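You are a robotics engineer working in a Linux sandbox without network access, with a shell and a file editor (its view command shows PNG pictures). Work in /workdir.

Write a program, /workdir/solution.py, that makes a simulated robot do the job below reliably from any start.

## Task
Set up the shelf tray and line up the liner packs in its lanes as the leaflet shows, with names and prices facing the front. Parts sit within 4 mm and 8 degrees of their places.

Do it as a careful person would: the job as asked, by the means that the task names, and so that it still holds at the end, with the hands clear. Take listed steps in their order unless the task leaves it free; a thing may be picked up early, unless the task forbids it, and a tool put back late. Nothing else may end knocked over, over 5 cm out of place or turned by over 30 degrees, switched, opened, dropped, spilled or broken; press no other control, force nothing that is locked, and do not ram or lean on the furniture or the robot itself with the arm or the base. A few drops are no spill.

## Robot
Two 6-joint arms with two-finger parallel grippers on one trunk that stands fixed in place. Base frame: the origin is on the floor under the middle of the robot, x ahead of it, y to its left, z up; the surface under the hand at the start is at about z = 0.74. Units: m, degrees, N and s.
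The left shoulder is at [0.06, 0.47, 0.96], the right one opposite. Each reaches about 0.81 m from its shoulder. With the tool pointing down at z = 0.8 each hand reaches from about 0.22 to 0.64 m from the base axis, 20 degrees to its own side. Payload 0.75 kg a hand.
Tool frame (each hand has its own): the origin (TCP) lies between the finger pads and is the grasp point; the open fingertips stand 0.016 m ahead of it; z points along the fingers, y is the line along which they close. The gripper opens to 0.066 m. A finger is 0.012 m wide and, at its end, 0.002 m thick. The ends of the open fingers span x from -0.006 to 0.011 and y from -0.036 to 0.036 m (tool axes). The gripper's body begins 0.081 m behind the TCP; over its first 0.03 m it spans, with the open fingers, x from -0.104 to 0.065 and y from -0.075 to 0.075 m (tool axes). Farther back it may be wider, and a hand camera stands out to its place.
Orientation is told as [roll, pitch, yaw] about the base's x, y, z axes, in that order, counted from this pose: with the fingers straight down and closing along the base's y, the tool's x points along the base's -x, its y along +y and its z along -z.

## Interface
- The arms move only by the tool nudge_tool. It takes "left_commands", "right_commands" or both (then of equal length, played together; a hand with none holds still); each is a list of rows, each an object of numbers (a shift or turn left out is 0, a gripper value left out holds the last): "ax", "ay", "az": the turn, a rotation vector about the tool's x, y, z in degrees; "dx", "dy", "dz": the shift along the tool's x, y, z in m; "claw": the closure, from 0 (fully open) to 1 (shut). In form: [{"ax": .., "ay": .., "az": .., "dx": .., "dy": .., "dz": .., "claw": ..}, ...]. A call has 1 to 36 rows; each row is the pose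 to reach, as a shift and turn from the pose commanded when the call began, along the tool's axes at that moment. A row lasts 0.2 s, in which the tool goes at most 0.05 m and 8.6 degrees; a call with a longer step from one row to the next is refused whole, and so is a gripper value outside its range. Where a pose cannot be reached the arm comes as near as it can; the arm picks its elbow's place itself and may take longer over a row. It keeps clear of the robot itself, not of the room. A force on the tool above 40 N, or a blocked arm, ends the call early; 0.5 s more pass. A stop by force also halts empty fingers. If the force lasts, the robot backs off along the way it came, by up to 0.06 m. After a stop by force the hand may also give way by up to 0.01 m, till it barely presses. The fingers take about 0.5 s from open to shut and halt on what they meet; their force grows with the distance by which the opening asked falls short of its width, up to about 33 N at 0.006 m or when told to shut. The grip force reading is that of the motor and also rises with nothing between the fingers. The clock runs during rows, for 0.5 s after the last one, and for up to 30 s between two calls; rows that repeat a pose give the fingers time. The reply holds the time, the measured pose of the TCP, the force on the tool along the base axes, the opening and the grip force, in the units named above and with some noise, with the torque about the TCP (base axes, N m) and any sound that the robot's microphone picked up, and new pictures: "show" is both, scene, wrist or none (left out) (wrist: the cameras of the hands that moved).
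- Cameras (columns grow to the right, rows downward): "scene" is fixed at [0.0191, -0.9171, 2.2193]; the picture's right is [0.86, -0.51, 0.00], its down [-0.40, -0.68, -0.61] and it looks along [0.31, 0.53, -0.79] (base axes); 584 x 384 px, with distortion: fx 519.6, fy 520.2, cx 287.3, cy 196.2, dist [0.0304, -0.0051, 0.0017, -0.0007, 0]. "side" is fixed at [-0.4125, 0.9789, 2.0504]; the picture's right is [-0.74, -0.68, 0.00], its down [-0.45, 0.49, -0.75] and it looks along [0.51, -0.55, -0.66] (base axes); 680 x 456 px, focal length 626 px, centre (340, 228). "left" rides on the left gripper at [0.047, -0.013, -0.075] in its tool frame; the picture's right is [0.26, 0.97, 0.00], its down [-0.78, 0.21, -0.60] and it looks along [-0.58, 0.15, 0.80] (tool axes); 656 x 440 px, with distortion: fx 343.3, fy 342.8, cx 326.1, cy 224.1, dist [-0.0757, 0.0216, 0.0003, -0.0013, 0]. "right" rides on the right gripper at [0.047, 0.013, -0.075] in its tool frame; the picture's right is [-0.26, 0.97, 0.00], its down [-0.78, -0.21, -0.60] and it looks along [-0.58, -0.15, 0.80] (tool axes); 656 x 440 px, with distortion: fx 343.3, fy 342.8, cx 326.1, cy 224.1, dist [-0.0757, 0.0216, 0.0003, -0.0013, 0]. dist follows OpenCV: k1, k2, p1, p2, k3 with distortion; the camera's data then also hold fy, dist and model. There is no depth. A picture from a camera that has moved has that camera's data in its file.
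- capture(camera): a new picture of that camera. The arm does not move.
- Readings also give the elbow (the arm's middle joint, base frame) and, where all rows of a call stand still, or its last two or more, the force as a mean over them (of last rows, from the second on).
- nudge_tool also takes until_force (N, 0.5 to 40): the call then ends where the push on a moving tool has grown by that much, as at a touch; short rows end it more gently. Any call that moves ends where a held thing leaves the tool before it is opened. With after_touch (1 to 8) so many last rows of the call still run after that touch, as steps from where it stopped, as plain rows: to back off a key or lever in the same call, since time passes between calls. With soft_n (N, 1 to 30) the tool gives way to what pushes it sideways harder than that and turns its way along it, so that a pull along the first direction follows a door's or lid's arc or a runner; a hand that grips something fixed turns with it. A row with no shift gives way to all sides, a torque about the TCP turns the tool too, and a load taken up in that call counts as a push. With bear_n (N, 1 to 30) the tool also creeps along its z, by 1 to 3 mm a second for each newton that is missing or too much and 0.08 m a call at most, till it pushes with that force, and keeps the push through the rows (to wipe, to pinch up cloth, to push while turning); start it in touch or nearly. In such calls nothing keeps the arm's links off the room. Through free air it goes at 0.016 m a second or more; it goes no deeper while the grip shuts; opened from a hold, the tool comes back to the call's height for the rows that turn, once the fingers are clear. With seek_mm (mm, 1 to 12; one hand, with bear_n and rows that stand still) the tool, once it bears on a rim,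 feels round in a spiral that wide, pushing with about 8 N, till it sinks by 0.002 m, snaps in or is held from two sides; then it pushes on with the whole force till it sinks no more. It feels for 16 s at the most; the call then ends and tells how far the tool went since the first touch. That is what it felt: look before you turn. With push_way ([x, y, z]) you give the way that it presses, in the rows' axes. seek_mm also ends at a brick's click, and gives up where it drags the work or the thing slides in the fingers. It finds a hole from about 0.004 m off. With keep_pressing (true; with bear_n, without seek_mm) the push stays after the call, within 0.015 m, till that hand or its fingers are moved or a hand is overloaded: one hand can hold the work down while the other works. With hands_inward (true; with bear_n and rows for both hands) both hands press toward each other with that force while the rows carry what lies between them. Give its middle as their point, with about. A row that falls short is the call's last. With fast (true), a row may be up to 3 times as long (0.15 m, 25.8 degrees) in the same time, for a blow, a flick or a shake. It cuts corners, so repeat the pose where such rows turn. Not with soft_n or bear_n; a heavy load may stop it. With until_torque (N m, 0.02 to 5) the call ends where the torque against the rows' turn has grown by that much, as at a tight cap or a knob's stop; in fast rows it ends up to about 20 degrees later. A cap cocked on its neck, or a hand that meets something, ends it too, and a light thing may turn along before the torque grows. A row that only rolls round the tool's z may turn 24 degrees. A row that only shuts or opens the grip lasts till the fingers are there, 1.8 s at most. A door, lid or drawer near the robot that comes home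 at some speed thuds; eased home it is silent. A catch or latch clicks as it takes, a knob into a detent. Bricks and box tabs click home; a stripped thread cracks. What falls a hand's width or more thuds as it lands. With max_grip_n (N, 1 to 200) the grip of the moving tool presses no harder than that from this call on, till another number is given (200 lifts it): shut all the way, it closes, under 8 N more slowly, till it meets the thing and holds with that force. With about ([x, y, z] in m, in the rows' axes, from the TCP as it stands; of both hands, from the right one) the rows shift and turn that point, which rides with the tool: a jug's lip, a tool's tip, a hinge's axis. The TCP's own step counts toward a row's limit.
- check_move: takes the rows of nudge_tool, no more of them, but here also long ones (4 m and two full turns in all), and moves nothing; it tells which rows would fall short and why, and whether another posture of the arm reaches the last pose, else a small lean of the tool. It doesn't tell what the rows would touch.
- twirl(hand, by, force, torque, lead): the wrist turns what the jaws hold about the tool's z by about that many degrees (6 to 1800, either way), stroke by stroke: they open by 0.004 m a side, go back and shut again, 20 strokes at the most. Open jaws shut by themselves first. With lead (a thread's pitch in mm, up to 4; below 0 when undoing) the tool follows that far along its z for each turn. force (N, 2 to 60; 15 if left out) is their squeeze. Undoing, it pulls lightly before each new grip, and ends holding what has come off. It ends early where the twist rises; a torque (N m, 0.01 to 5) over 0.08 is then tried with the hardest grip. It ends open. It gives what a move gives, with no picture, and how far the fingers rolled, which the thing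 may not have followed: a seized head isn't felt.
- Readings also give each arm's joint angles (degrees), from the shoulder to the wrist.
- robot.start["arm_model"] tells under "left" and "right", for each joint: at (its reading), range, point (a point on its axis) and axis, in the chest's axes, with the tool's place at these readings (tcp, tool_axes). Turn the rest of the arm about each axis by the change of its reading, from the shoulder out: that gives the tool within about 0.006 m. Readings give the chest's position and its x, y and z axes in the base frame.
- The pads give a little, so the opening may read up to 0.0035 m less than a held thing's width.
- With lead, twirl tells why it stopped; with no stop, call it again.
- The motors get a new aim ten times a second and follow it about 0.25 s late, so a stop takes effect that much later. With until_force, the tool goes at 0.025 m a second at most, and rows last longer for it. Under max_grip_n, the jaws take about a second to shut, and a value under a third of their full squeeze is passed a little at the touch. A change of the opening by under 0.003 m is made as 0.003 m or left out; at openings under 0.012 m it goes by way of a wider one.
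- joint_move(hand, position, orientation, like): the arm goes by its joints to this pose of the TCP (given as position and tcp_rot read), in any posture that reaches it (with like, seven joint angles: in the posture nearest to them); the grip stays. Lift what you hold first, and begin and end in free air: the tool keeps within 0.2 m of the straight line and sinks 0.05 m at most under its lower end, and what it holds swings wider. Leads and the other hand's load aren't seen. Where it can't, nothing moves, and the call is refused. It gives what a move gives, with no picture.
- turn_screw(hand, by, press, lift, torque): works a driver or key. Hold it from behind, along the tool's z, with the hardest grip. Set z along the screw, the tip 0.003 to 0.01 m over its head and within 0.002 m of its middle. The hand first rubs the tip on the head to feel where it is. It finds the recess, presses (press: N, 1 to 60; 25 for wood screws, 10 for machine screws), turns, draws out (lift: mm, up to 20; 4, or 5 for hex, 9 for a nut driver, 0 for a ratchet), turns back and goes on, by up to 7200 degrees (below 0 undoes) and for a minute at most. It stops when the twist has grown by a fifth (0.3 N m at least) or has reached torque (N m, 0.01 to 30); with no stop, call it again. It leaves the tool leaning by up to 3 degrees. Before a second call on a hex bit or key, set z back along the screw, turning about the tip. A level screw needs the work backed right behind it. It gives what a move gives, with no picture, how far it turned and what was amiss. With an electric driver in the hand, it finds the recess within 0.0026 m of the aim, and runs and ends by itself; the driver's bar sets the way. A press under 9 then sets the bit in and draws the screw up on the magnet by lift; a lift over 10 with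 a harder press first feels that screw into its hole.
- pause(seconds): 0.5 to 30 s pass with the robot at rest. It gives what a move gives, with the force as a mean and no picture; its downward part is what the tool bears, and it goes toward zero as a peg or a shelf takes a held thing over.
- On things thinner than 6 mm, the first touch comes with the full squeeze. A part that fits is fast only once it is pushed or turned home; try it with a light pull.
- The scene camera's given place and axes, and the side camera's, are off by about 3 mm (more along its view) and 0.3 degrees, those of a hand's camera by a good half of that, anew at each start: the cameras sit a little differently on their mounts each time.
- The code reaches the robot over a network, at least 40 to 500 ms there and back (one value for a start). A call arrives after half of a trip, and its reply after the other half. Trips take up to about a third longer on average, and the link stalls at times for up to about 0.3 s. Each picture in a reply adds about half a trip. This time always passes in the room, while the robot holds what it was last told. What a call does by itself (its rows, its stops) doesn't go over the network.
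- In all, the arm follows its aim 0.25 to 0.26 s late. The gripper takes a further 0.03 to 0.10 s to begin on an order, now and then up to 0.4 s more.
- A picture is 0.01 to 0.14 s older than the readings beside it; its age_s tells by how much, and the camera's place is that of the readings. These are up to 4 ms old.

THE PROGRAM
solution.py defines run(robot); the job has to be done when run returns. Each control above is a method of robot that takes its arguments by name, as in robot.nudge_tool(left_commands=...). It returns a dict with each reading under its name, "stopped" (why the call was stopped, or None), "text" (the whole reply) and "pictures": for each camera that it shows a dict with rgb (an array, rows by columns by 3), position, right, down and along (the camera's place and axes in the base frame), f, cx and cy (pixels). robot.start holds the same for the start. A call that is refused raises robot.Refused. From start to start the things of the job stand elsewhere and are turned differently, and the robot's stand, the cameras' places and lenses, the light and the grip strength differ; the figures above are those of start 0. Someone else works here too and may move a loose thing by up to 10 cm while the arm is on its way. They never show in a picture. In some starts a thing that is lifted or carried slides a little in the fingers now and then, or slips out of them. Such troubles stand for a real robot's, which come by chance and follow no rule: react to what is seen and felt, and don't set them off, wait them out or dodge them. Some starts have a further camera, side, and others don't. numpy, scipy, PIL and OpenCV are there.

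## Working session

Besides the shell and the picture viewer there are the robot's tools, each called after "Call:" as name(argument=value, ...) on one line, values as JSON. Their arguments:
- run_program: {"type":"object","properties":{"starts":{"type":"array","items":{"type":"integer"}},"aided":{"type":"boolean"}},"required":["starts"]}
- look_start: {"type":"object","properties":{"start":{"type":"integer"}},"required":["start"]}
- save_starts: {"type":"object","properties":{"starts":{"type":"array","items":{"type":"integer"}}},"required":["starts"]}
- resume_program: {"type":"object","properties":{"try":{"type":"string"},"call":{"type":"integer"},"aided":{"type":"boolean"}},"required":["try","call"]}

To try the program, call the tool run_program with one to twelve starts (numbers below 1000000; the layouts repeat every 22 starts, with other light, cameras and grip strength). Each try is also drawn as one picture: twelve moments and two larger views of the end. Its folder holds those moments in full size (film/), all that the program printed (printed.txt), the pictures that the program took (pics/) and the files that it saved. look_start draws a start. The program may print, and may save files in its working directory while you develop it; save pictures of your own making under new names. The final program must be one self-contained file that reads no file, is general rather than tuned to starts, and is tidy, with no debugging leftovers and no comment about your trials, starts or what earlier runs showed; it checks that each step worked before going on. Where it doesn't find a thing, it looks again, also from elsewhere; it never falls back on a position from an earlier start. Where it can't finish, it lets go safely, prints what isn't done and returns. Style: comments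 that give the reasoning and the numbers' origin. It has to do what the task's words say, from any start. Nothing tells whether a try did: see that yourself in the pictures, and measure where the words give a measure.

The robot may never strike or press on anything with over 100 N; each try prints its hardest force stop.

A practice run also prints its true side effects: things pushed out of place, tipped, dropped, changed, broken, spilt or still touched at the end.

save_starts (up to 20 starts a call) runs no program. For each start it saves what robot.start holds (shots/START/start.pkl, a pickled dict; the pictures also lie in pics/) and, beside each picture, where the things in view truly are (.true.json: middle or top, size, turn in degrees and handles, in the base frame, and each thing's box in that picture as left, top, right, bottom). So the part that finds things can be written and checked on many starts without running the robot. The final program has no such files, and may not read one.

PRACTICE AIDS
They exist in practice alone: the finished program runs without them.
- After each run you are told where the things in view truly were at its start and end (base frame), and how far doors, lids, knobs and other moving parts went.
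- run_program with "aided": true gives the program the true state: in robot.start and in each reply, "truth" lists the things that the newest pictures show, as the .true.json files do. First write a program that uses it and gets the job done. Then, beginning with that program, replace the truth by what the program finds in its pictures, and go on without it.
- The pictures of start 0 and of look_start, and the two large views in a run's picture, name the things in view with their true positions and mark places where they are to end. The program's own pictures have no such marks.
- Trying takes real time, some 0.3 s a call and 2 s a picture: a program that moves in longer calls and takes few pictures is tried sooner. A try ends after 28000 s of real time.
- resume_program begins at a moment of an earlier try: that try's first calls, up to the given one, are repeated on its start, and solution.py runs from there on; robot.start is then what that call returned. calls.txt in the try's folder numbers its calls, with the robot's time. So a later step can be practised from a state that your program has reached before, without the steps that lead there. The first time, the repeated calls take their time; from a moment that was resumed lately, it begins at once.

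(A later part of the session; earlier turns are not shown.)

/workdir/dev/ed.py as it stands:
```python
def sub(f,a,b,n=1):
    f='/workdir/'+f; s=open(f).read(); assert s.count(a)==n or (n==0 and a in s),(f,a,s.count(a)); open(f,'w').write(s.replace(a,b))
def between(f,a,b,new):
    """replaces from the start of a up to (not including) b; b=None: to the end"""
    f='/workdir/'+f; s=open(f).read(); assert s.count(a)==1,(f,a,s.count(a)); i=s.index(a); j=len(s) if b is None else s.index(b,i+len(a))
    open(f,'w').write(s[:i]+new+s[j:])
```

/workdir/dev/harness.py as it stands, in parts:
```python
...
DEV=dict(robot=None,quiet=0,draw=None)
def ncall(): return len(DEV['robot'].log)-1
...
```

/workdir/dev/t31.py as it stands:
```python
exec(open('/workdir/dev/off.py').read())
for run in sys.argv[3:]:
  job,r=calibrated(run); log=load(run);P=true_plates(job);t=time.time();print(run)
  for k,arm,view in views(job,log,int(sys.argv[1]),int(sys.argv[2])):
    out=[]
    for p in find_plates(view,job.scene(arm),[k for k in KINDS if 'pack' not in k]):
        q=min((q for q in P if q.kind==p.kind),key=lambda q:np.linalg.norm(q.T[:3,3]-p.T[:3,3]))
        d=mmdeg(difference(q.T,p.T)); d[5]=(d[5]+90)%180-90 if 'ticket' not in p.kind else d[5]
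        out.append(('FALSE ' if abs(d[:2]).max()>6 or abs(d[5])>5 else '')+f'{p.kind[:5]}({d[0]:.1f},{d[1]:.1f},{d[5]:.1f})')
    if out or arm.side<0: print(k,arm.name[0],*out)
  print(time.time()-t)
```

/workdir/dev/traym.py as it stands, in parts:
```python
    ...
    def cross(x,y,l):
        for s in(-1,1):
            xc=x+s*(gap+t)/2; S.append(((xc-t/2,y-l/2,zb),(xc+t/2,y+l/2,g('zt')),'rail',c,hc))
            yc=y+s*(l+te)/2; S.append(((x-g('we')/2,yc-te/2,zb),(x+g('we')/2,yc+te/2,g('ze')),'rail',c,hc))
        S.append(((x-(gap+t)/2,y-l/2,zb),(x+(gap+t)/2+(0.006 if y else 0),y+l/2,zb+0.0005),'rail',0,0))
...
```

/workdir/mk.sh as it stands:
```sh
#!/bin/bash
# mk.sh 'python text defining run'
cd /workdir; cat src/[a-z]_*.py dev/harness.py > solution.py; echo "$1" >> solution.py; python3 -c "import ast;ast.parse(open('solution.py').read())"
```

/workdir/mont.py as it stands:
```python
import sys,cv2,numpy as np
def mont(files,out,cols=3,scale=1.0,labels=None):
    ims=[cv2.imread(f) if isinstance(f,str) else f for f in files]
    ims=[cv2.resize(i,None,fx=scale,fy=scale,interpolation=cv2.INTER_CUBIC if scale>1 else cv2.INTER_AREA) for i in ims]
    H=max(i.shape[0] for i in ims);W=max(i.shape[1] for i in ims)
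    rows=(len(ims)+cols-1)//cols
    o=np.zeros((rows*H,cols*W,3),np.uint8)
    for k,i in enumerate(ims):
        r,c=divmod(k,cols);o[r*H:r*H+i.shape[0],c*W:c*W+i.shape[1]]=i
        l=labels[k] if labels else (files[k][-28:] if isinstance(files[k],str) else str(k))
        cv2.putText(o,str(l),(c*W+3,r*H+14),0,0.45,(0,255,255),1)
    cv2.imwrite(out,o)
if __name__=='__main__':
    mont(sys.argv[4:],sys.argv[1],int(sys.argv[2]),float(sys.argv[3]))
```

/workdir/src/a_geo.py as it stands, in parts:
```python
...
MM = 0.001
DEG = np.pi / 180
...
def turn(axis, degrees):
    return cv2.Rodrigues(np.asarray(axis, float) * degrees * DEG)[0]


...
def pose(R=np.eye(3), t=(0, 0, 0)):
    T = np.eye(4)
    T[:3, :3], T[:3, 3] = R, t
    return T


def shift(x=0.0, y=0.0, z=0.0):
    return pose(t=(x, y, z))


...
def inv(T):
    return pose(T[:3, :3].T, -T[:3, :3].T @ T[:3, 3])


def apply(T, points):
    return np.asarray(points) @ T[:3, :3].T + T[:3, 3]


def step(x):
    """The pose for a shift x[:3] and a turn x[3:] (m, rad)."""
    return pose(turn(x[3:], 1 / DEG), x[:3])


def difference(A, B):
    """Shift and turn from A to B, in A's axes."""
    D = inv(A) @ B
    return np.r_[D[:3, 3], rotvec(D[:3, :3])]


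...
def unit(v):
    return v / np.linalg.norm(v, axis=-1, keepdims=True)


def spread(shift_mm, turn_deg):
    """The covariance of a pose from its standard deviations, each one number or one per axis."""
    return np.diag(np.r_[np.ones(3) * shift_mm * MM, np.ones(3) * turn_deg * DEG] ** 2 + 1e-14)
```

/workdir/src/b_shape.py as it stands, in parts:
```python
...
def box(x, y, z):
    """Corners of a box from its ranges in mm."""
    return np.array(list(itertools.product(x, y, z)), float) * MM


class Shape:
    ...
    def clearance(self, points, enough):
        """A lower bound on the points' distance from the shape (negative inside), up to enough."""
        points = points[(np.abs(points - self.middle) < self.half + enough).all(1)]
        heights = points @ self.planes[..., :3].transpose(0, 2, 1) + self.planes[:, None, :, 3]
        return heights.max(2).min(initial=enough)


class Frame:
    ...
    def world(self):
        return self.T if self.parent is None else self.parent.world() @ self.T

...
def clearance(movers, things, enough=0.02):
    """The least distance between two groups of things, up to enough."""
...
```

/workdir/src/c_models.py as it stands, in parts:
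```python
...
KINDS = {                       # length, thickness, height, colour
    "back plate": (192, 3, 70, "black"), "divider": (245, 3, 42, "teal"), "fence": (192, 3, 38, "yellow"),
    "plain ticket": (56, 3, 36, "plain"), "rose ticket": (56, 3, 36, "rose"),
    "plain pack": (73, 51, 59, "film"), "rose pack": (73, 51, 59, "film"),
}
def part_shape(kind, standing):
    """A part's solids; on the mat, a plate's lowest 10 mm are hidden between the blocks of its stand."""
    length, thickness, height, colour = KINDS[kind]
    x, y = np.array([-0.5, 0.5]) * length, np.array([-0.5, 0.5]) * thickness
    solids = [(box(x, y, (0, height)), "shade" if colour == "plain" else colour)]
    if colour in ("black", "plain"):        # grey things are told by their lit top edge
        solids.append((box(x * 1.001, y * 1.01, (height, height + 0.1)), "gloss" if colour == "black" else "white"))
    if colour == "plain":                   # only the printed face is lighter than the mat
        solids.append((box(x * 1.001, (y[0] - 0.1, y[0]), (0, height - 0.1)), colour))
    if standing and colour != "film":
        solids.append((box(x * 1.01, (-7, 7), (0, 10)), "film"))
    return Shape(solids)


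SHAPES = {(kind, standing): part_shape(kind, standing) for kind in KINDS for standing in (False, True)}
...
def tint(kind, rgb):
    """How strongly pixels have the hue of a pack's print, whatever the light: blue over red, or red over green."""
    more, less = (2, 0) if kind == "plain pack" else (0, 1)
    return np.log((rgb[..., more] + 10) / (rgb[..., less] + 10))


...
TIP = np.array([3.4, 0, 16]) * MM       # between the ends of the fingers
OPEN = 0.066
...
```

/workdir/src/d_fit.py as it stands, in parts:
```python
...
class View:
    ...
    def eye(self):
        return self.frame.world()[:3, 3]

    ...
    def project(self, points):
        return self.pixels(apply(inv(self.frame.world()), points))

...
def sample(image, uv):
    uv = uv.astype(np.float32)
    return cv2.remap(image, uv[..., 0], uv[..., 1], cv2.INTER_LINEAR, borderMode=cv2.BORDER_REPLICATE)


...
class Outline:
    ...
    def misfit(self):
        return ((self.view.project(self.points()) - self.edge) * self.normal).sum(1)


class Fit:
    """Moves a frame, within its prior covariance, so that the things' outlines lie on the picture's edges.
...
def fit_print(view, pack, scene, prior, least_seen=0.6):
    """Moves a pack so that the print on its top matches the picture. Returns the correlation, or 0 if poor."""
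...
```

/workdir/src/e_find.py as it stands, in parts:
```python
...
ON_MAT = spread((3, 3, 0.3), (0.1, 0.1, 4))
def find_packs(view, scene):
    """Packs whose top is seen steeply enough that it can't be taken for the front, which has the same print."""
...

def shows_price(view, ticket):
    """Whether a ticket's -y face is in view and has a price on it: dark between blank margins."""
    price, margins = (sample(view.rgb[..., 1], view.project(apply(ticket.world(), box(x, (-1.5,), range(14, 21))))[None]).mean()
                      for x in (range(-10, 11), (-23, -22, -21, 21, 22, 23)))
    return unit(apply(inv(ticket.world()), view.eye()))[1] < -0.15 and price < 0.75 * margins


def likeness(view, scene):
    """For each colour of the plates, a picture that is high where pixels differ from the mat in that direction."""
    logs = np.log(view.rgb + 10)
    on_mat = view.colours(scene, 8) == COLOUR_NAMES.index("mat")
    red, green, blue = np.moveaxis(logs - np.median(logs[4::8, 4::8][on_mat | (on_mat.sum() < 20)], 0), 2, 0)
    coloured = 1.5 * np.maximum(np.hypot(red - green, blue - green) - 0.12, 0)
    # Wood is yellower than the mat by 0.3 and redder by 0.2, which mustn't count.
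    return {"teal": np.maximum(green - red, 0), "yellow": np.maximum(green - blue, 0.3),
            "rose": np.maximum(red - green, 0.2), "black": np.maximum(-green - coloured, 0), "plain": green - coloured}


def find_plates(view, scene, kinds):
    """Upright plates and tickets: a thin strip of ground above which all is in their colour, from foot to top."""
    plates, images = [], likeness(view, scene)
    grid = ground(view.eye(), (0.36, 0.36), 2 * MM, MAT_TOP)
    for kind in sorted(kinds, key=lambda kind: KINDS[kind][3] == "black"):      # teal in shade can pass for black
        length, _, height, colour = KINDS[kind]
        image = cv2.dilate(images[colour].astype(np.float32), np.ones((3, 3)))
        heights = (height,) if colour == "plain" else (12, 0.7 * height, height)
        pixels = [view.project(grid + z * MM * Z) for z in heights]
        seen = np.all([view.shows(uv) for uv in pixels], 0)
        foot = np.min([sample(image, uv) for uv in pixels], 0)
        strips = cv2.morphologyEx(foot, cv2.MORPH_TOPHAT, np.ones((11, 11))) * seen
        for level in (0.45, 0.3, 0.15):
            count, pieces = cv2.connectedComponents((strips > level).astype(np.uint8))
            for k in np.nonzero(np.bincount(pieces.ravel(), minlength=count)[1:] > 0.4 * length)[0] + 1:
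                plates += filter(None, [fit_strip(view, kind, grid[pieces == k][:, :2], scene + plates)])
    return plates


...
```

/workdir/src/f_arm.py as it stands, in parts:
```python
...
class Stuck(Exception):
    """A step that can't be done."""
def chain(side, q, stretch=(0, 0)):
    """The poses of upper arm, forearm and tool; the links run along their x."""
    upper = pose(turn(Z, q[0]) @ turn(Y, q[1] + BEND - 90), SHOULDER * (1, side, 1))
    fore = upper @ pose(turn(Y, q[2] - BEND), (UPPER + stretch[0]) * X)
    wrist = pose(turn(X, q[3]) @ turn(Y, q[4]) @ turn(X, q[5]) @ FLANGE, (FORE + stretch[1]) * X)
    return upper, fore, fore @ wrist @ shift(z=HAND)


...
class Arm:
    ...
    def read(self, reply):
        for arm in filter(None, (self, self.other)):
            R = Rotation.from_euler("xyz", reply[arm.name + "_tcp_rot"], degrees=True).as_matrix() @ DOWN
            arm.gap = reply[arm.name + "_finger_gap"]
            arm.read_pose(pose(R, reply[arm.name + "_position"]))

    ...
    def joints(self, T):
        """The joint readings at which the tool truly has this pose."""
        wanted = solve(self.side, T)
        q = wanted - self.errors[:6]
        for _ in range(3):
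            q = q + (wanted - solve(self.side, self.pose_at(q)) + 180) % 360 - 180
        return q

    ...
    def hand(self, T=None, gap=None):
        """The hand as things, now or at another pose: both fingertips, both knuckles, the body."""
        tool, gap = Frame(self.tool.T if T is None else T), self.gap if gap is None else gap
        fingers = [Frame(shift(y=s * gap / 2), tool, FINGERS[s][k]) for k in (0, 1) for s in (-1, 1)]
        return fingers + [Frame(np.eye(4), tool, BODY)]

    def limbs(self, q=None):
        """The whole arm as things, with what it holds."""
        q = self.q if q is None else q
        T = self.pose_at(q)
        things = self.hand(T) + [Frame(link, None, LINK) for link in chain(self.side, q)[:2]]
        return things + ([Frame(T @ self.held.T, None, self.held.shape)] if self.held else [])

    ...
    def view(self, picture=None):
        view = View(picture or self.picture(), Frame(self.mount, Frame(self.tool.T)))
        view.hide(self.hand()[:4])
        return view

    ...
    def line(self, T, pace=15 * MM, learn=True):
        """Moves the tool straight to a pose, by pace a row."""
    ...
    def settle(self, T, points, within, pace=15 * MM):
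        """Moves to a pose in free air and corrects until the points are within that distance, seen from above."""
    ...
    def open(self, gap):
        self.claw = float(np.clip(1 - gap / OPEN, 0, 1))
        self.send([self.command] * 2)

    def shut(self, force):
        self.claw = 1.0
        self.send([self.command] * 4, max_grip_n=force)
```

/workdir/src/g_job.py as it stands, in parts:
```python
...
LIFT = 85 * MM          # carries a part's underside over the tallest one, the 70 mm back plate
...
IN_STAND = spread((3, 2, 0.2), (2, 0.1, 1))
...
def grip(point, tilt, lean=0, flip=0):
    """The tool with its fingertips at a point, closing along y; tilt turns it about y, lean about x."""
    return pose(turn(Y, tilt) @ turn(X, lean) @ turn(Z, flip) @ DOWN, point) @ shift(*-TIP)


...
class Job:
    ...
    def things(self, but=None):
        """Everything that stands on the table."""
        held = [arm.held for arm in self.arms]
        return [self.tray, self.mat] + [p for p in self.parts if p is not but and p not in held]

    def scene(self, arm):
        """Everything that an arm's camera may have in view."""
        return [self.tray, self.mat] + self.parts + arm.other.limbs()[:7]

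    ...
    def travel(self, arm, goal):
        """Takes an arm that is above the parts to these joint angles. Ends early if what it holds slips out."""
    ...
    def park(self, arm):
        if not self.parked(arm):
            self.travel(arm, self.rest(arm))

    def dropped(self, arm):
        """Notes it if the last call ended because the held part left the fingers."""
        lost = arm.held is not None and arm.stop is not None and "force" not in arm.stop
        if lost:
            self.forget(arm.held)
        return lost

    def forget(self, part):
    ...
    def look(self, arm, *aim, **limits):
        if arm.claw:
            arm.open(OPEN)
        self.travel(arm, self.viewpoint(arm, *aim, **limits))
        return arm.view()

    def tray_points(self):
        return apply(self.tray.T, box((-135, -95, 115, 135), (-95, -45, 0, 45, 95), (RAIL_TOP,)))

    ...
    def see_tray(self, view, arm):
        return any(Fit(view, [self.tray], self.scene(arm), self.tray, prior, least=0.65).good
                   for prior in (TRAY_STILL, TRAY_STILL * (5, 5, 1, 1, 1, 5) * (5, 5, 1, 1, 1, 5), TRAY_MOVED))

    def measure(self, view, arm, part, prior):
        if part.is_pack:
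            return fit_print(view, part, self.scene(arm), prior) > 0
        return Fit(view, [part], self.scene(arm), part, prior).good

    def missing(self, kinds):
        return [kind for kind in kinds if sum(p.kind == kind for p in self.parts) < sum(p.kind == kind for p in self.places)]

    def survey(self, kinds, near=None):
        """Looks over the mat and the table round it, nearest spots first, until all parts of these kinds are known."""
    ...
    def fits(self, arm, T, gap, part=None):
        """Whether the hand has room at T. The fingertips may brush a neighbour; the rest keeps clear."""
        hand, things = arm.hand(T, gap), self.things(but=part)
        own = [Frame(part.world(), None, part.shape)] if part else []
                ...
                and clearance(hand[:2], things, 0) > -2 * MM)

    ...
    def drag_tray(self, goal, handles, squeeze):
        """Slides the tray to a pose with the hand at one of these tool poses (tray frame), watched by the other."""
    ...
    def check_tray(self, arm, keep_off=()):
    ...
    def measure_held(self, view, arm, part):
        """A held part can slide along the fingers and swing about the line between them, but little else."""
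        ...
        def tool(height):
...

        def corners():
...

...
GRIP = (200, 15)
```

View /workdir/v/a.png

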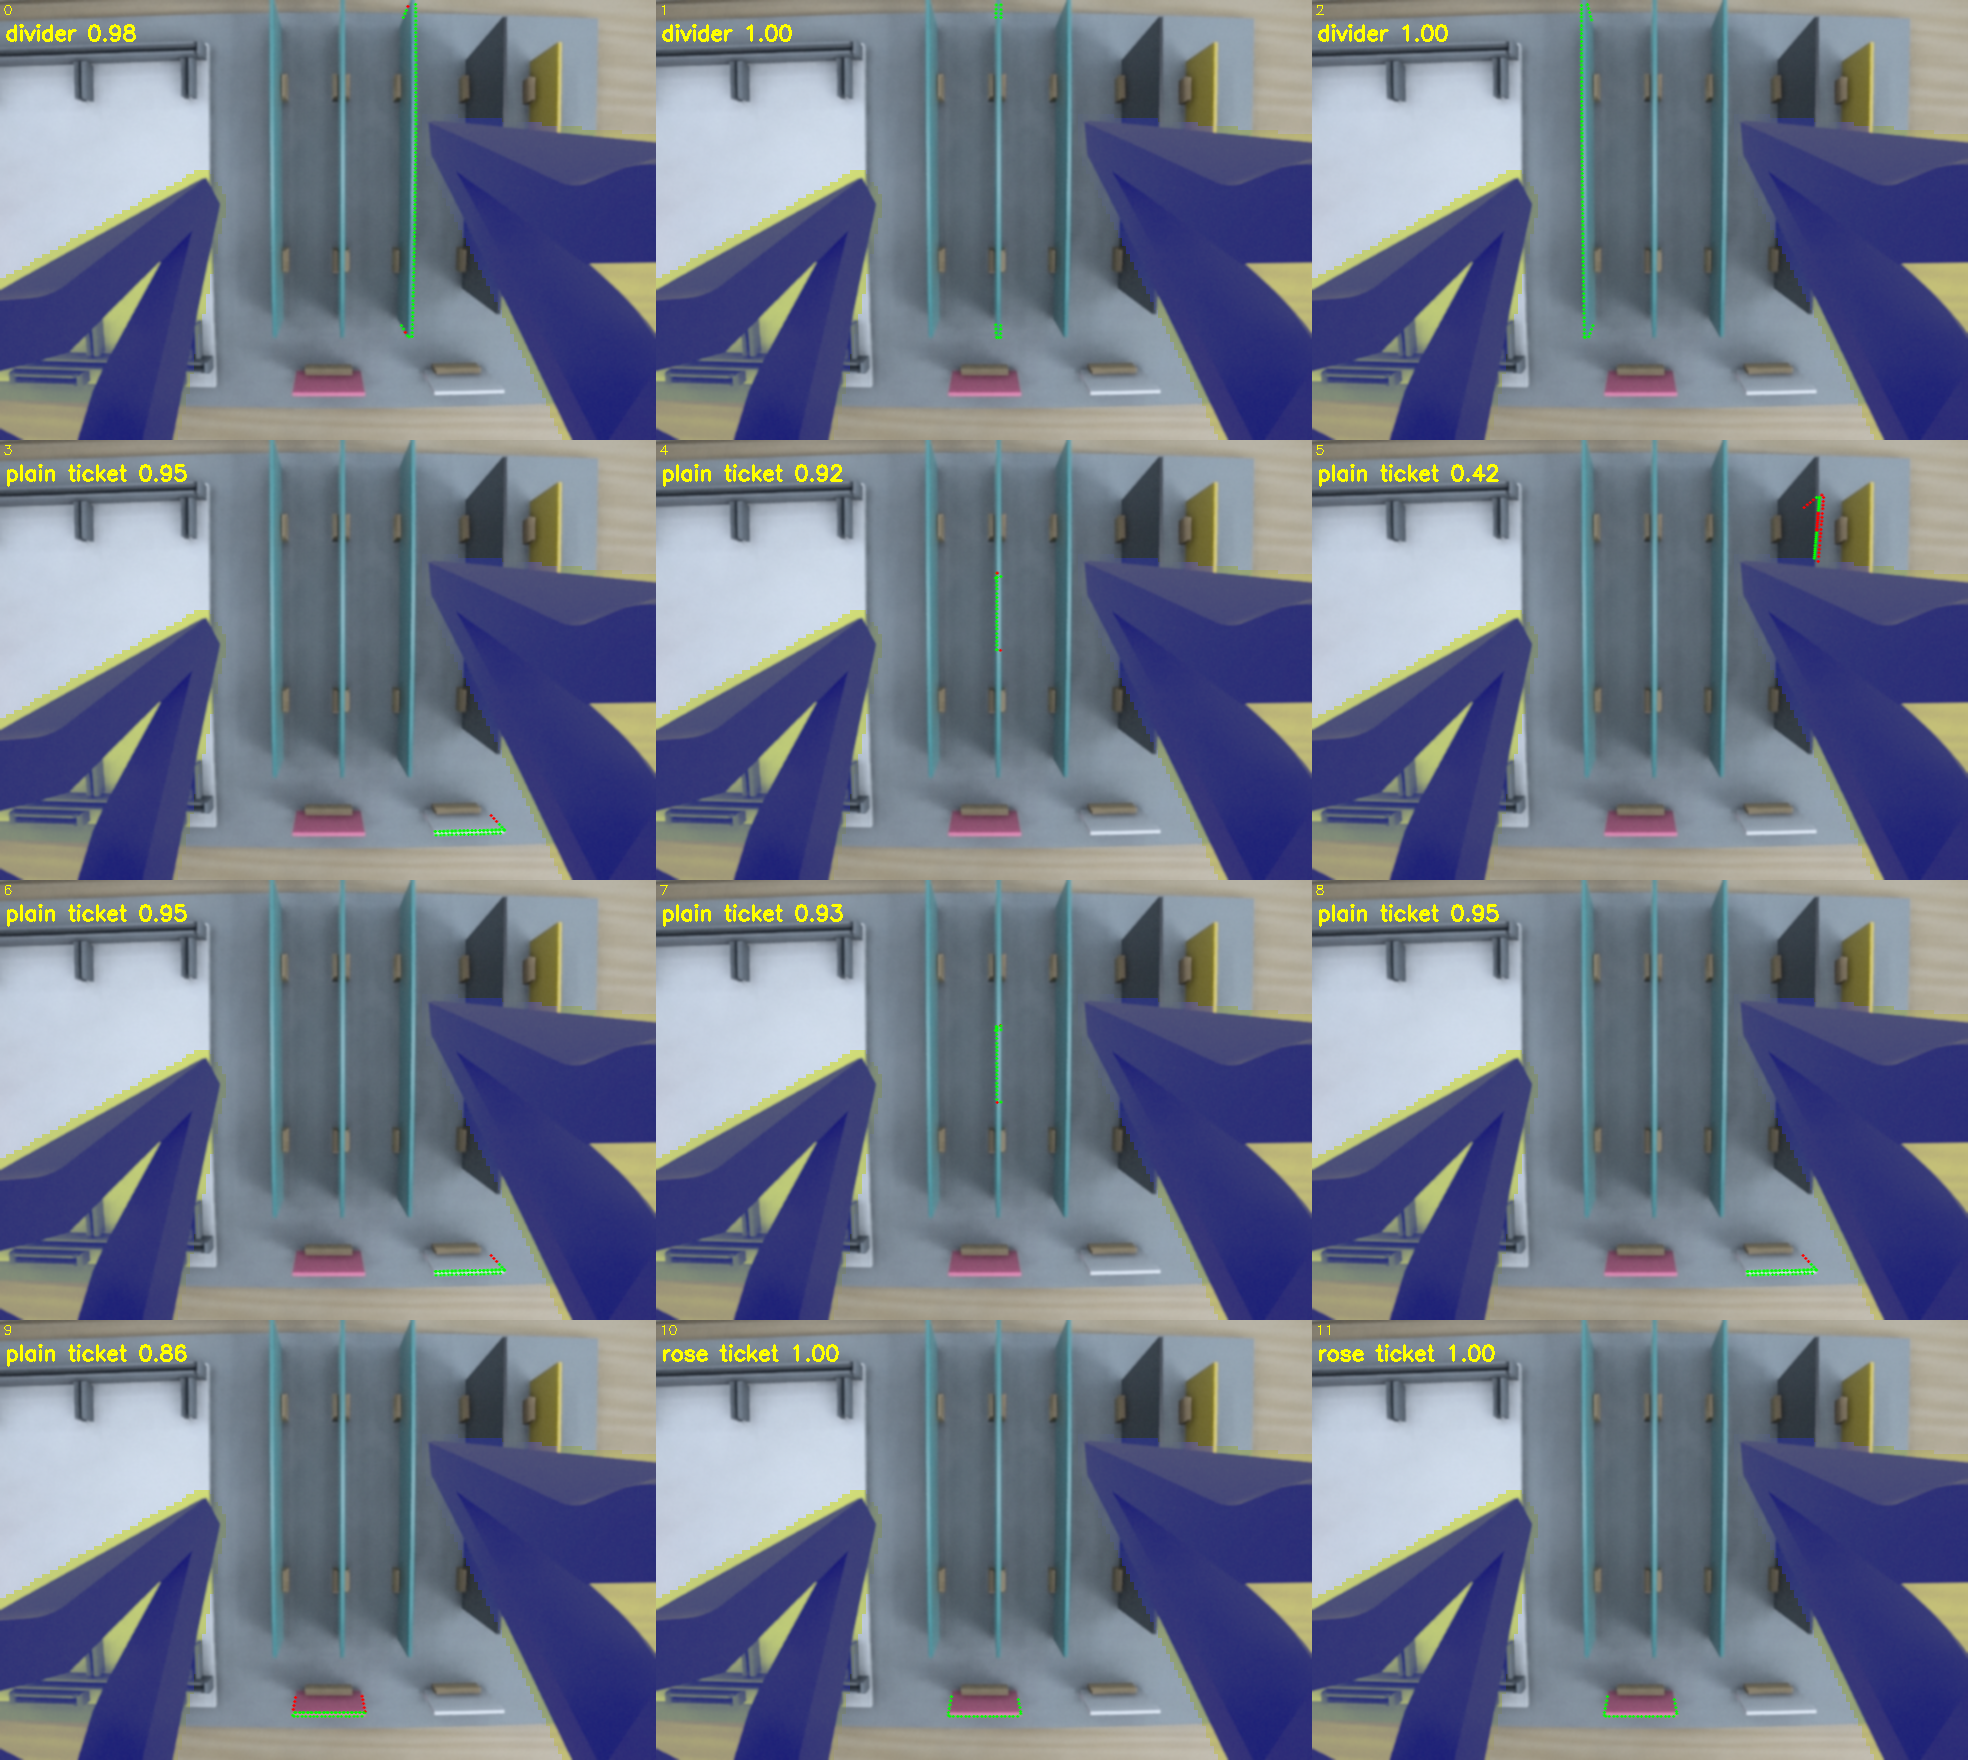

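```bash
cd /workdir && cat > /tmp/e.py <<'E'
exec(open('/workdir/dev/ed.py').read())
sub('src/c_models.py','box(x * 1.01, (-7, 7), (0, 10))','box(x * 1.005, y * 1.2, (0, 10))')
between('src/e_find.py','def shows_price','def likeness','''def shows_price(view, ticket):
    """Whether a ticket's -y face is in view and has a price on it: dark between blank margins of the right hue."""
    T = ticket.world()
    price, margins = (sample(view.rgb, view.project(apply(T, box(x, (-1.5,), range(14, 21))))[None]).mean((0, 1))
                      for x in (range(-10, 11), (-23, -22, -21, 21, 22, 23)))
    return (unit(apply(inv(T), view.eye()))[1] < -0.15 and price[1] < 0.75 * margins[1]
            and (tint("rose pack", margins) > 0.3) == (ticket.kind == "rose ticket"))


''')
sub('src/e_find.py','''    for kind in sorted(kinds, key=lambda kind: KINDS[kind][3] == "black"):      # teal in shade can pass for black''',
'''    for kind in sorted(kinds, key=lambda kind: KINDS[kind][3] in ("black", "plain")):       # hues are surer than greys''')
E
python3 /tmp/e.py && time python3 dev/t31.py 4 110 009_start0 2>&1 | tail -70
```

```text
009_start0
8 l divid(0.3,-0.5,-0.2)
27 r
29 r
31 r
34 r
37 r
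39 r
41 r
43 r
47 r divid(0.1,-0.8,0.0) divid(0.0,-1.2,-0.0) divid(0.1,-0.1,0.0)
51 r rose (0.3,-0.3,0.1) plain(-0.8,-0.8,-0.2)
55 r divid(0.0,-0.2,0.0) fence(0.3,-1.0,0.0)
59 r divid(0.0,-0.5,-0.0) divid(0.0,-0.8,0.0)
63 r divid(0.1,-0.1,0.0) fence(-0.1,-1.1,0.0)
67 r divid(-0.4,-0.2,0.0) plain(0.5,-0.6,-0.0)
69 r divid(1.2,0.7,0.1) plain(0.2,-0.7,-0.2)
71 r rose (0.5,0.2,0.0) plain(0.9,-0.8,-0.1)
73 r rose (0.8,-0.1,-0.1)
75 l rose (1.3,-0.2,0.4)
83 r fence(-0.4,-0.4,0.0) plain(0.1,-0.6,-0.0)
85 r divid(0.1,-0.1,0.1) fence(-0.0,-1.3,-0.1) rose (0.2,-0.5,0.2) plain(0.7,-0.6,0.2)
87 r divid(0.2,-1.0,-0.1) rose (0.8,-0.5,-0.1) plain(1.2,-0.6,0.4)
97 r fence(0.3,-0.2,0.0)
99 r divid(0.3,0.3,0.0) divid(0.4,0.3,0.0) fence(-0.0,-0.5,-0.0)
101 r back (-0.7,0.2,0.1)
60.61502742767334
real	1m1.319s
user	1m10.753s
sys	0m6.150s
```

```bash
cd /workdir && cat > /tmp/e.py <<'E'
exec(open('/workdir/dev/ed.py').read())
between('src/g_job.py','    def measure(self','    def missing','''    def measure(self, view, arm, part, prior):
        if part.is_pack:
            return fit_print(view, part, self.scene(arm), prior) > 0
        return Fit(view, [part], self.scene(arm), part, prior).good

    def views_of(self, arm, part, also=np.zeros((0, 3)), keep_off=()):
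        """Pictures of a part from up to three viewpoints that suit it."""
        marks = box((-0.5, -0.4, 0, 0.4, 0.5), (0,), (0.3, 1)) * (part.length / MM, 0, part.height / MM)
        points, eyes = np.r_[apply(part.world(), marks), also], []

        def dislike(sights):
            # Packs from above; plates obliquely, so that both face and line show; tickets from their printed side.
            across = sights @ part.world()[:3, 1]
            across = across if part.kind.endswith("ticket") else np.abs(across)
            return 4 * (1 + sights[:, 2]) if part.is_pack else 12 * (across - 0.5) ** 2 + 4 * (sights[:, 2] + 0.75) ** 2

        for _ in range(3):
            view = self.look(arm, points, 0.18 + part.length / 3 + 0.03 * bool(len(also)), dislike, avoid=eyes, keep_off=keep_off)
            eyes.append(view.eye())
            yield view

''')
between('src/g_job.py','    def survey(self','    # ------------------------------------------------------------ planning','''    def survey(self, kinds, near=None):
        """Looks over the mat and the table round it until all parts of these kinds are known."""
        beside = [(x, y * side) for x, y in ((10, 250), (60, 320), (-70, 300), (60, 200)) for side in (1, -1)]
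        around = [(x, y) for x in (-200, -50, 100) for y in (-440, -300, -150, 0, 150, 300, 440)]
        spots = [apply(self.mat.world(), np.array([x, y, 35]) * MM) for x, y in beside + around]
        if near is not None:
            spots = [near] * 2 + sorted(spots, key=lambda s: np.linalg.norm(s - near))[:14]
        for packs in (True, False):
            for k, spot in enumerate(spots):
                wanted = [kind for kind in self.missing(kinds) if kind.endswith("pack") == packs]
                if not wanted:
                    break
                arm = self.arms[bool(spot[1] < 0)]
                # Packs show best from above; plates obliquely, from the outside and from the robot's side in turn.
                way = -Z if packs else turn(Z, -arm.side * (55, 80, 15)[k // 2 % 3]) @ turn(Y, 56) @ X
                view = self.look(arm, spot + box((-110, 0, 110), (-70, 0, 70), (0,)), 0.25 if packs else 0.3,
                                 lambda sights: 10 * (1 - sights @ way))
                for part in find_packs(view, self.things()[:2]) if packs else find_plates(view, self.scene(arm), wanted):
                    if clearance([part], self.parts) > 1 * MM:
                        self.parts.append(part)

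''')
between('src/g_job.py','    # ------------------------------------------------------------ moving a part','    def measure_held','''    def push_tray(self):
        """Both open fingertips against the front rails push the tray back without turning it."""
        goal = self.home @ shift(-8 * MM)
        handles = np.array([grip((-0.149, 0, 6 * MM), tilt, 0, flip) for tilt in (-8, -12, -16, -20) for flip in (0, 180)])
        for _ in range(4):
            if difference(goal, self.tray.T)[0] > -0.012:
                return
            self.drag_tray(goal, handles, squeeze=False)
        raise Stuck("the tray doesn't go back")

    # ------------------------------------------------------------ moving a part

    def pick(self, arm, part, G):
        """Takes a part and lifts it. Returns whether it hangs in the hand."""
        self.park(arm.other)
        if arm.claw:
            arm.open(OPEN)
        # Someone may have moved it meanwhile. From over the grip, the camera sees a pack well but a plate edge on.
        planned = part.world()
        if part.is_pack:
            self.travel(arm, arm.joints(shift(z=LIFT) @ planned @ G))
        views = itertools.chain([arm.view()] if part.is_pack else [], self.views_of(arm, part))
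        if not any(self.measure(view, arm, part, ON_MAT if part.is_pack else IN_STAND) for view in views):
            self.forget(part)
            self.survey([part.kind], near=planned[:3, 3] + 0.035 * Z)
            return False
        T = part.world() @ G
        self.travel(arm, arm.joints(shift(z=LIFT) @ T))
        gaps = (OPEN, 60 * MM, 55 * MM) if part.is_pack else (24 * MM, 14 * MM)
        arm.open(next((gap for gap in gaps if self.fits(arm, T, gap, part)), gaps[-1]))
        arm.settle(shift(z=0.028) @ T, TIP[None], 1 * MM)
        there = arm.settle(T, TIP[None], 1 * MM, pace=8 * MM)
        if there:
            arm.shut(GRIP[part.is_pack])
        if not there or not -5 * MM < arm.gap - part.thickness < 8 * MM:
            arm.open(gaps[0])
            arm.line(shift(z=LIFT) @ T)
            return False
        # The fingers centre the part and turn its faces square to them.
        held = inv(arm.tool.T) @ part.world()
        square = shift(*TIP) @ pose(turn(np.cross(held[:3, 1], Y * np.sign(held[1, 1])), 1 / DEG)) @ shift(*-TIP) @ held
        square[1, 3] = 0
        part.T, part.parent, part.shape, arm.held = square, arm.tool, SHAPES[part.kind, False], part
        if not (arm.line(shift(z=0.02) @ arm.tool.T, pace=6 * MM, learn=False) and arm.line(shift(z=LIFT) @ T)):
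            self.dropped(arm)
        return arm.held is not None

    def watch(self, arm, part, goal):
        """The other hand's camera measures the tray, and a held plate against it. Returns whether it did."""
        watcher, low = arm.other, arm.limbs(arm.joints(goal @ inv(part.T)))[:7]
        if part.is_pack:
            return self.check_tray(watcher, low)
        return any(self.see_tray(view, watcher) and self.measure_held(view, watcher, part)
                   for view in self.views_of(watcher, part, self.tray_points()[::2], low))

''')
between('src/g_job.py','        self.travel(arm, arm.joints(tool(LIFT)))\n        for attempt','            end = 4','''        self.travel(arm, arm.joints(tool(LIFT)))
        for attempt in range(4):
            if arm.held is None:
                return
            if part.is_pack:
                if base is self.tray and not attempt:
                    self.watch(arm, part, goal.world())
                self.measure_held(arm.view(), arm, part)
                arm.line(tool(0.066))
                arm.line(tool(0.017))
                self.measure_held(arm.view(), arm, part)
            else:
                arm.line(tool(0.035))
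                self.watch(arm, part, goal.world())
            if not arm.settle(tool(0.017), corners(), 0.7 * MM, pace=8 * MM) and self.dropped(arm):
                return
''')
between('src/g_job.py','''        if part.is_pack:
            arm.open(OPEN)
            view, seer''','    def fill','''        seer, prior = (arm, ON_MAT) if part.is_pack else (arm.other, spread((2, 1, 3), (3, 2, 0.5)))
        if part.is_pack:
            arm.open(OPEN)
        for view in itertools.chain([seer.view()], self.views_of(seer, part)):
            self.see_tray(view, seer)
            if self.measure(view, seer, part, prior):
                return
        self.forget(part)

''')
E
python3 /tmp/e.py
cat >> dev/harness.py <<'E'
def save_cal(job): pickle.dump([(a.errors,a.doubt,a.mount) for a in job.arms]+[job.home],open('cal.pkl','wb'))
def save_fit(view,fit,what):
    im=(255*(np.clip(view.rgb[...,::-1],0,255)/255.)**0.7).astype('uint8').copy(); o=fit.outline
    T=fit.frame.T; fit.frame.T=fit.start@step(fit.moved)
    if len(o.thing):
        m=o.misfit() if hasattr(o,'edge') and len(o.edge)==len(o.thing) else None
        for i,p in enumerate(view.project(o.points())):
            c=(0,255,255) if m is None else ((0,255,0) if abs(m[i])<1.2 and o.clarity[i]>0.3 else (0,0,255))
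            cv2.circle(im,tuple(np.round(p*16).astype(int)),14,c,-1,cv2.LINE_AA,4)
    fit.frame.T=T; cv2.putText(im,f'{what} {fit.share:.2f} {fit.count}',(5,40),0,.7,(0,255,255),2)
    DEV['nfit']=DEV.get('nfit',0)+1; os.makedirs('fits',exist_ok=True); cv2.imwrite(f'fits/{ncall():04d}_{DEV["nfit"]:03d}_{what.replace(" ","")}.jpg',im)
E
./mk.sh '
def main(r):
    job=Job(r); job.prepare(); save_cal(job); job.pull_tray(); DEV.update(fits=1,more=1,lines=1,draw=save_fit)
    for place in job.places[:2]: job.fill(place)
def run(robot): dev_run(robot,main)'
```

```text
(no output)
```

Call:
run_program(starts=[0], aided=true)

```text
start 0: the program ran to its end; ended at 402 s after 126 calls; force stops 0; side effects: none; picture: runs/013_start0/film.png
truly, at the start (base frame, m): lane divider middle [0.588, -0.11, 0.769], turned -90.0 degrees; lane divider middle [0.588, -0.16, 0.769], turned -90.0 degrees; lane divider middle [0.588, -0.21, 0.769], turned -90.0 degrees; tall back plate middle [0.588, -0.263, 0.783], turned 0.0 degrees; low front fence middle [0.588, -0.32, 0.767], turned 0.0 degrees; plain liner pack middle [0.641, 0.423, 0.778], turned -109.0 degrees; plain liner pack middle [0.658, 0.215, 0.778], turned -86.0 degrees; plain liner pack middle [0.553, 0.32, 0.778], turned -90.0 degrees; plain liner pack middle [0.434, 0.328, 0.778], turned 33.0 degrees; price ticket middle [0.418, -0.26, 0.766], turned -90.0 degrees; rose liner pack middle [0.658, 0.32, 0.778], turned -96.0 degrees; rose liner pack middle [0.553, 0.425, 0.778], turned -92.0 degrees; rose liner pack middle [0.553, 0.215, 0.778], turned -91.0 degrees; rose liner pack middle [0.448, 0.215, 0.778], turned -96.0 degrees; price ticket middle [0.418, -0.15, 0.766], turned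 -90.0 degrees; shelf tray middle [0.55, 0.05, 0.757], turned -90.0 degrees
truly, at the end (base frame, m): lane divider middle [0.588, -0.11, 0.769], turned -90.0 degrees; lane divider middle [0.588, -0.16, 0.769], turned -90.0 degrees; lane divider middle [0.588, -0.21, 0.769], turned -90.0 degrees; tall back plate middle [0.588, -0.263, 0.783], turned 0.0 degrees; low front fence middle [0.588, -0.32, 0.767], turned 0.0 degrees; plain liner pack middle [0.641, 0.423, 0.778], turned -109.0 degrees; plain liner pack middle [0.658, 0.215, 0.778], turned -86.0 degrees; plain liner pack middle [0.553, 0.32, 0.778], turned -90.0 degrees; plain liner pack middle [0.434, 0.328, 0.778], turned 33.0 degrees; price ticket middle [0.418, -0.26, 0.766], turned -90.0 degrees; rose liner pack middle [0.658, 0.32, 0.778], turned -96.0 degrees; rose liner pack middle [0.552, 0.425, 0.778], turned -92.0 degrees; rose liner pack middle [0.553, 0.215, 0.778], turned -91.0 degrees; rose liner pack middle [0.448, 0.215, 0.778], turned -96.0 degrees; price ticket middle [0.418, -0.15, 0.766], turned -90.0 degrees; grey kit board middle [0.553, 0.05, 0.75], turned -90.0 degrees
.5 2.  0.5]
[118]    measure l False back plate[557,57,789,90] held true-est [  31.4 -319.7  -41.4] yaw 0.0 tilt 3
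[118]     fit back plate BAD 0.03 n=3 moved [-0.3 -0.  -2.2 -0.   0.3  0. ] sd [10.1  1.6 12.5  1.5  9.3  0.5]
[118]    measure l False back plate[557,57,789,90] held true-est [  31.4 -319.7  -41.4] yaw 0.0 tilt 3
[120]     fit tray ok 0.94 n=135 moved [ 0.7  0.1 -0.2  0.  -0.   0.1] sd [0.4 0.3 0.3 0.1 0.1 0.1]
[120]     fit back plate BAD 0.26 n=25 moved [-1.1 -3.  -2.4 -2.5  1.  -0.3] sd [2.  0.7 2.1 0.7 1.3 0.4]
[120]    measure l False back plate[557,57,791,90] held true-est [  30.8 -320.   -42.6] yaw 0.0 tilt 3
[120]     fit back plate BAD 0.36 n=34 moved [-1.  -2.1 -9.2 -1.9 -0.5 -0. ] sd [3.2 0.9 3.  0.7 1.9 0.5]
[120]    measure l False back plate[557,57,791,90] held true-est [  30.8 -320.   -42.6] yaw 0.0 tilt 3
[122]     fit tray ok 0.91 n=306 moved [-0.7  0.1  0.2  0.   0.  -0.1] sd [0.1 0.1 0.2 0.1 0.1 0. ]
[122]     fit back plate BAD 0.03 n=4 moved [ 0.3 -0.   0.5  0.  -0.2 -0. ] sd [1.2 1.6 1.5 1.4 0.9 0.5]
[122]    measure l False back plate[557,57,791,90] held true-est [  30.8 -320.4  -43.5] yaw 0.0 tilt 3
[122]     fit back plate BAD 0.02 n=3 moved [ 2.5 -0.   0.7 -0.  -0.5  0. ] sd [1.3 1.6 1.8 1.5 1.1 0.5]
[122]    measure l False back plate[557,57,791,90] held true-est [  30.8 -320.4  -43.5] yaw 0.0 tilt 3
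[123]       line r z 70 miss [-0.3 -0.  -0.6] [ 0.   0.1 -0.1] F [-6.2, -2.4, -2.7]
[124]       line r z 51 miss [0.5 0.6 0.8] [ 0.1 -0.  -0.1] F [8.1, 5.6, -1.8]
[126]       line r z 67 miss [0.1 0.3 0.5] [ 0.1 -0.1 -0.1] F [14.1, 8.0, -2.3]
Traceback (most recent call last):
  File "solution.py", line 1584, in dev_run
    try: main(r)
         ~~~~^^^
  File "solution.py", line 1604, in main
    for place in job.places[:2]: job.fill(place)
                                 ~~~~~~~~^^^^^^^
  File "solution.py", line 1559, in g
    r=f(self,*a,**k)
  File "solution.py", line 1501, in fill
    self.put(arm, part, goal if cost < np.inf else origin)
    ~~~~~~~~^^^^^^^^^^^^^^^^^^^^^^^^^^^^^^^^^^^^^^^^^^^^^^
  File "solution.py", line 1559, in g
    r=f(self,*a,**k)
  File "solution.py", line 1472, in put
    arm.line(shift(z=LIFT - 0.015) @ arm.tool.T)
    ~~~~~~~~^^^^^^^^^^^^^^^^^^^^^^^^^^^^^^^^^^^^
  File "solution.py", line 1559, in g
    r=f(self,*a,**k)
  File "solution.py", line 936, in line
    raise Stuck(f"the {self.name} arm doesn't reach")
<run_path>.Stuck: the right arm doesn't reach
calls 126 time 401.7 cpu 30
```

```bash
cd /workdir && head -60 runs/013_start0/printed.txt; ls runs/013_start0/fits; python3 mont.py v/a.png 3 1 $(ls runs/013_start0/fits/*back* | awk 'NR==1||NR%2==0')
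```

```text
[3] tray at [540.8  56.6] 0.028314956060053822
[24] calibrated left [ 0.8 -0.4  0.2 -2.3 -0.5  2. ] [-11.7   6.4   1.3] mount [ 2.6 -1.4 -3.1  0.1  0.  -0. ]
[43] calibrated right [ 0.7 -0.6  0.3 -2.4 -2.  -3. ] [-15.2   8.5   0.4] mount [ 2.2 -0.9  0.9  0.1 -0.   0. ]
[78] survey -> 15 missing []
[101] tray off goal by [-0.9  0.4 -0.4 -0.  -0.  -0. ]
[101] pick R back plate[544,-167,748,0] tip [-76.8   0.   46. ] tilt 42 lean -0 cam 0.7
[104]     fit back plate ok 0.68 n=67 moved [-0.  -2.9 -0.   3.6 -0.   0. ] sd [3.  1.6 0.2 1.3 0.1 0.1]
[104]    measure r True back plate[544,-170,748,0]  true-est [ 43.8 -91.    0. ] yaw 0.0 tilt 3
[108]       line r z 74 miss [ 0.3 -0.4  1.3] [ 0.2 -0.  -0.2] F [-1.3, -3.8, -0.5]
[109]       line r z 46 miss [0.5 0.7 0.8] [-0.  -0.1  0.1] F [1.0, 0.8, -2.7]
[111]       line r z 67 miss [ 0.3 -0.3 -0.7] [-0.1 -0.  -0.1] F [2.6, 0.7, -2.5]
[112]       line r z 131 miss [-0.7  0.2  0.3] [0.  0.  0.2] F [-0.6, -0.9, -2.1]
[112]   picked True gap 0.0
[112]  put at [137.9   0.    5.5] tip [-76.3  -0.   46.9] tilt 42 lean -0 cam 0.7
[115]       line r z 87 miss [-0.5 -0.9 -1.6] [-0.2  0.1 -0.2] F [-10.6, -6.7, -1.9]
[118]     fit tray ok 0.93 n=334 moved [ 0.1 -0.2  0.9 -0.1 -0.  -0. ] sd [0.1 0.1 0.2 0.1 0.1 0.1]
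[118]     fit back plate BAD 0.01 n=1 moved [0.1 0.  0.3 0.1 0.  0. ] sd [2.6 1.6 3.3 1.5 2.  0.5]
[118]    measure l False back plate[557,57,789,90] held true-est [  31.4 -319.7  -41.4] yaw 0.0 tilt 3
[118]     fit back plate BAD 0.03 n=3 moved [-0.3 -0.  -2.2 -0.   0.3  0. ] sd [10.1  1.6 12.5  1.5  9.3  0.5]
[118]    measure l False back plate[557,57,789,90] held true-est [  31.4 -319.7  -41.4] yaw 0.0 tilt 3
[120]     fit tray ok 0.94 n=135 moved [ 0.7  0.1 -0.2  0.  -0.   0.1] sd [0.4 0.3 0.3 0.1 0.1 0.1]
[120]     fit back plate BAD 0.26 n=25 moved [-1.1 -3.  -2.4 -2.5  1.  -0.3] sd [2.  0.7 2.1 0.7 1.3 0.4]
[120]    measure l False back plate[557,57,791,90] held true-est [  30.8 -320.   -42.6] yaw 0.0 tilt 3
[120]     fit back plate BAD 0.36 n=34 moved [-1.  -2.1 -9.2 -1.9 -0.5 -0. ] sd [3.2 0.9 3.  0.7 1.9 0.5]
[120]    measure l False back plate[557,57,791,90] held true-est [  30.8 -320.   -42.6] yaw 0.0 tilt 3
[122]     fit tray ok 0.91 n=306 moved [-0.7  0.1  0.2  0.   0.  -0.1] sd [0.1 0.1 0.2 0.1 0.1 0. ]
[122]     fit back plate BAD 0.03 n=4 moved [ 0.3 -0.   0.5  0.  -0.2 -0. ] sd [1.2 1.6 1.5 1.4 0.9 0.5]
[122]    measure l False back plate[557,57,791,90] held true-est [  30.8 -320.4  -43.5] yaw 0.0 tilt 3
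[122]     fit back plate BAD 0.02 n=3 moved [ 2.5 -0.   0.7 -0.  -0.5  0. ] sd [1.3 1.6 1.8 1.5 1.1 0.5]
[122]    measure l False back plate[557,57,791,90] held true-est [  30.8 -320.4  -43.5] yaw 0.0 tilt 3
[123]       line r z 70 miss [-0.3 -0.  -0.6] [ 0.   0.1 -0.1] F [-6.2, -2.4, -2.7]
[124]       line r z 51 miss [0.5 0.6 0.8] [ 0.1 -0.  -0.1] F [8.1, 5.6, -1.8]
[126]       line r z 67 miss [0.1 0.3 0.5] [ 0.1 -0.1 -0.1] F [14.1, 8.0, -2.3]
Traceback (most recent call last):
  File "solution.py", line 1584, in dev_run
    try: main(r)
         ~~~~^^^
  File "solution.py", line 1604, in main
    for place in job.places[:2]: job.fill(place)
                                 ~~~~~~~~^^^^^^^
  File "solution.py", line 1559, in g
    r=f(self,*a,**k)
  File "solution.py", line 1501, in fill
    self.put(arm, part, goal if cost < np.inf else origin)
    ~~~~~~~~^^^^^^^^^^^^^^^^^^^^^^^^^^^^^^^^^^^^^^^^^^^^^^
  File "solution.py", line 1559, in g
    r=f(self,*a,**k)
  File "solution.py", line 1472, in put
    arm.line(shift(z=LIFT - 0.015) @ arm.tool.T)
    ~~~~~~~~^^^^^^^^^^^^^^^^^^^^^^^^^^^^^^^^^^^^
  File "solution.py", line 1559, in g
    r=f(self,*a,**k)
  File "solution.py", line 936, in line
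    raise Stuck(f"the {self.name} arm doesn't reach")
<run_path>.Stuck: the right arm doesn't reach
calls 126 time 401.7 cpu 30
0104_001_backplate.jpg
0118_002_tray.jpg
0118_003_backplate.jpg
0118_004_backplate.jpg
0120_005_tray.jpg
0120_006_backplate.jpg
0120_007_backplate.jpg
0122_008_tray.jpg
0122_009_backplate.jpg
0122_010_backplate.jpg
```

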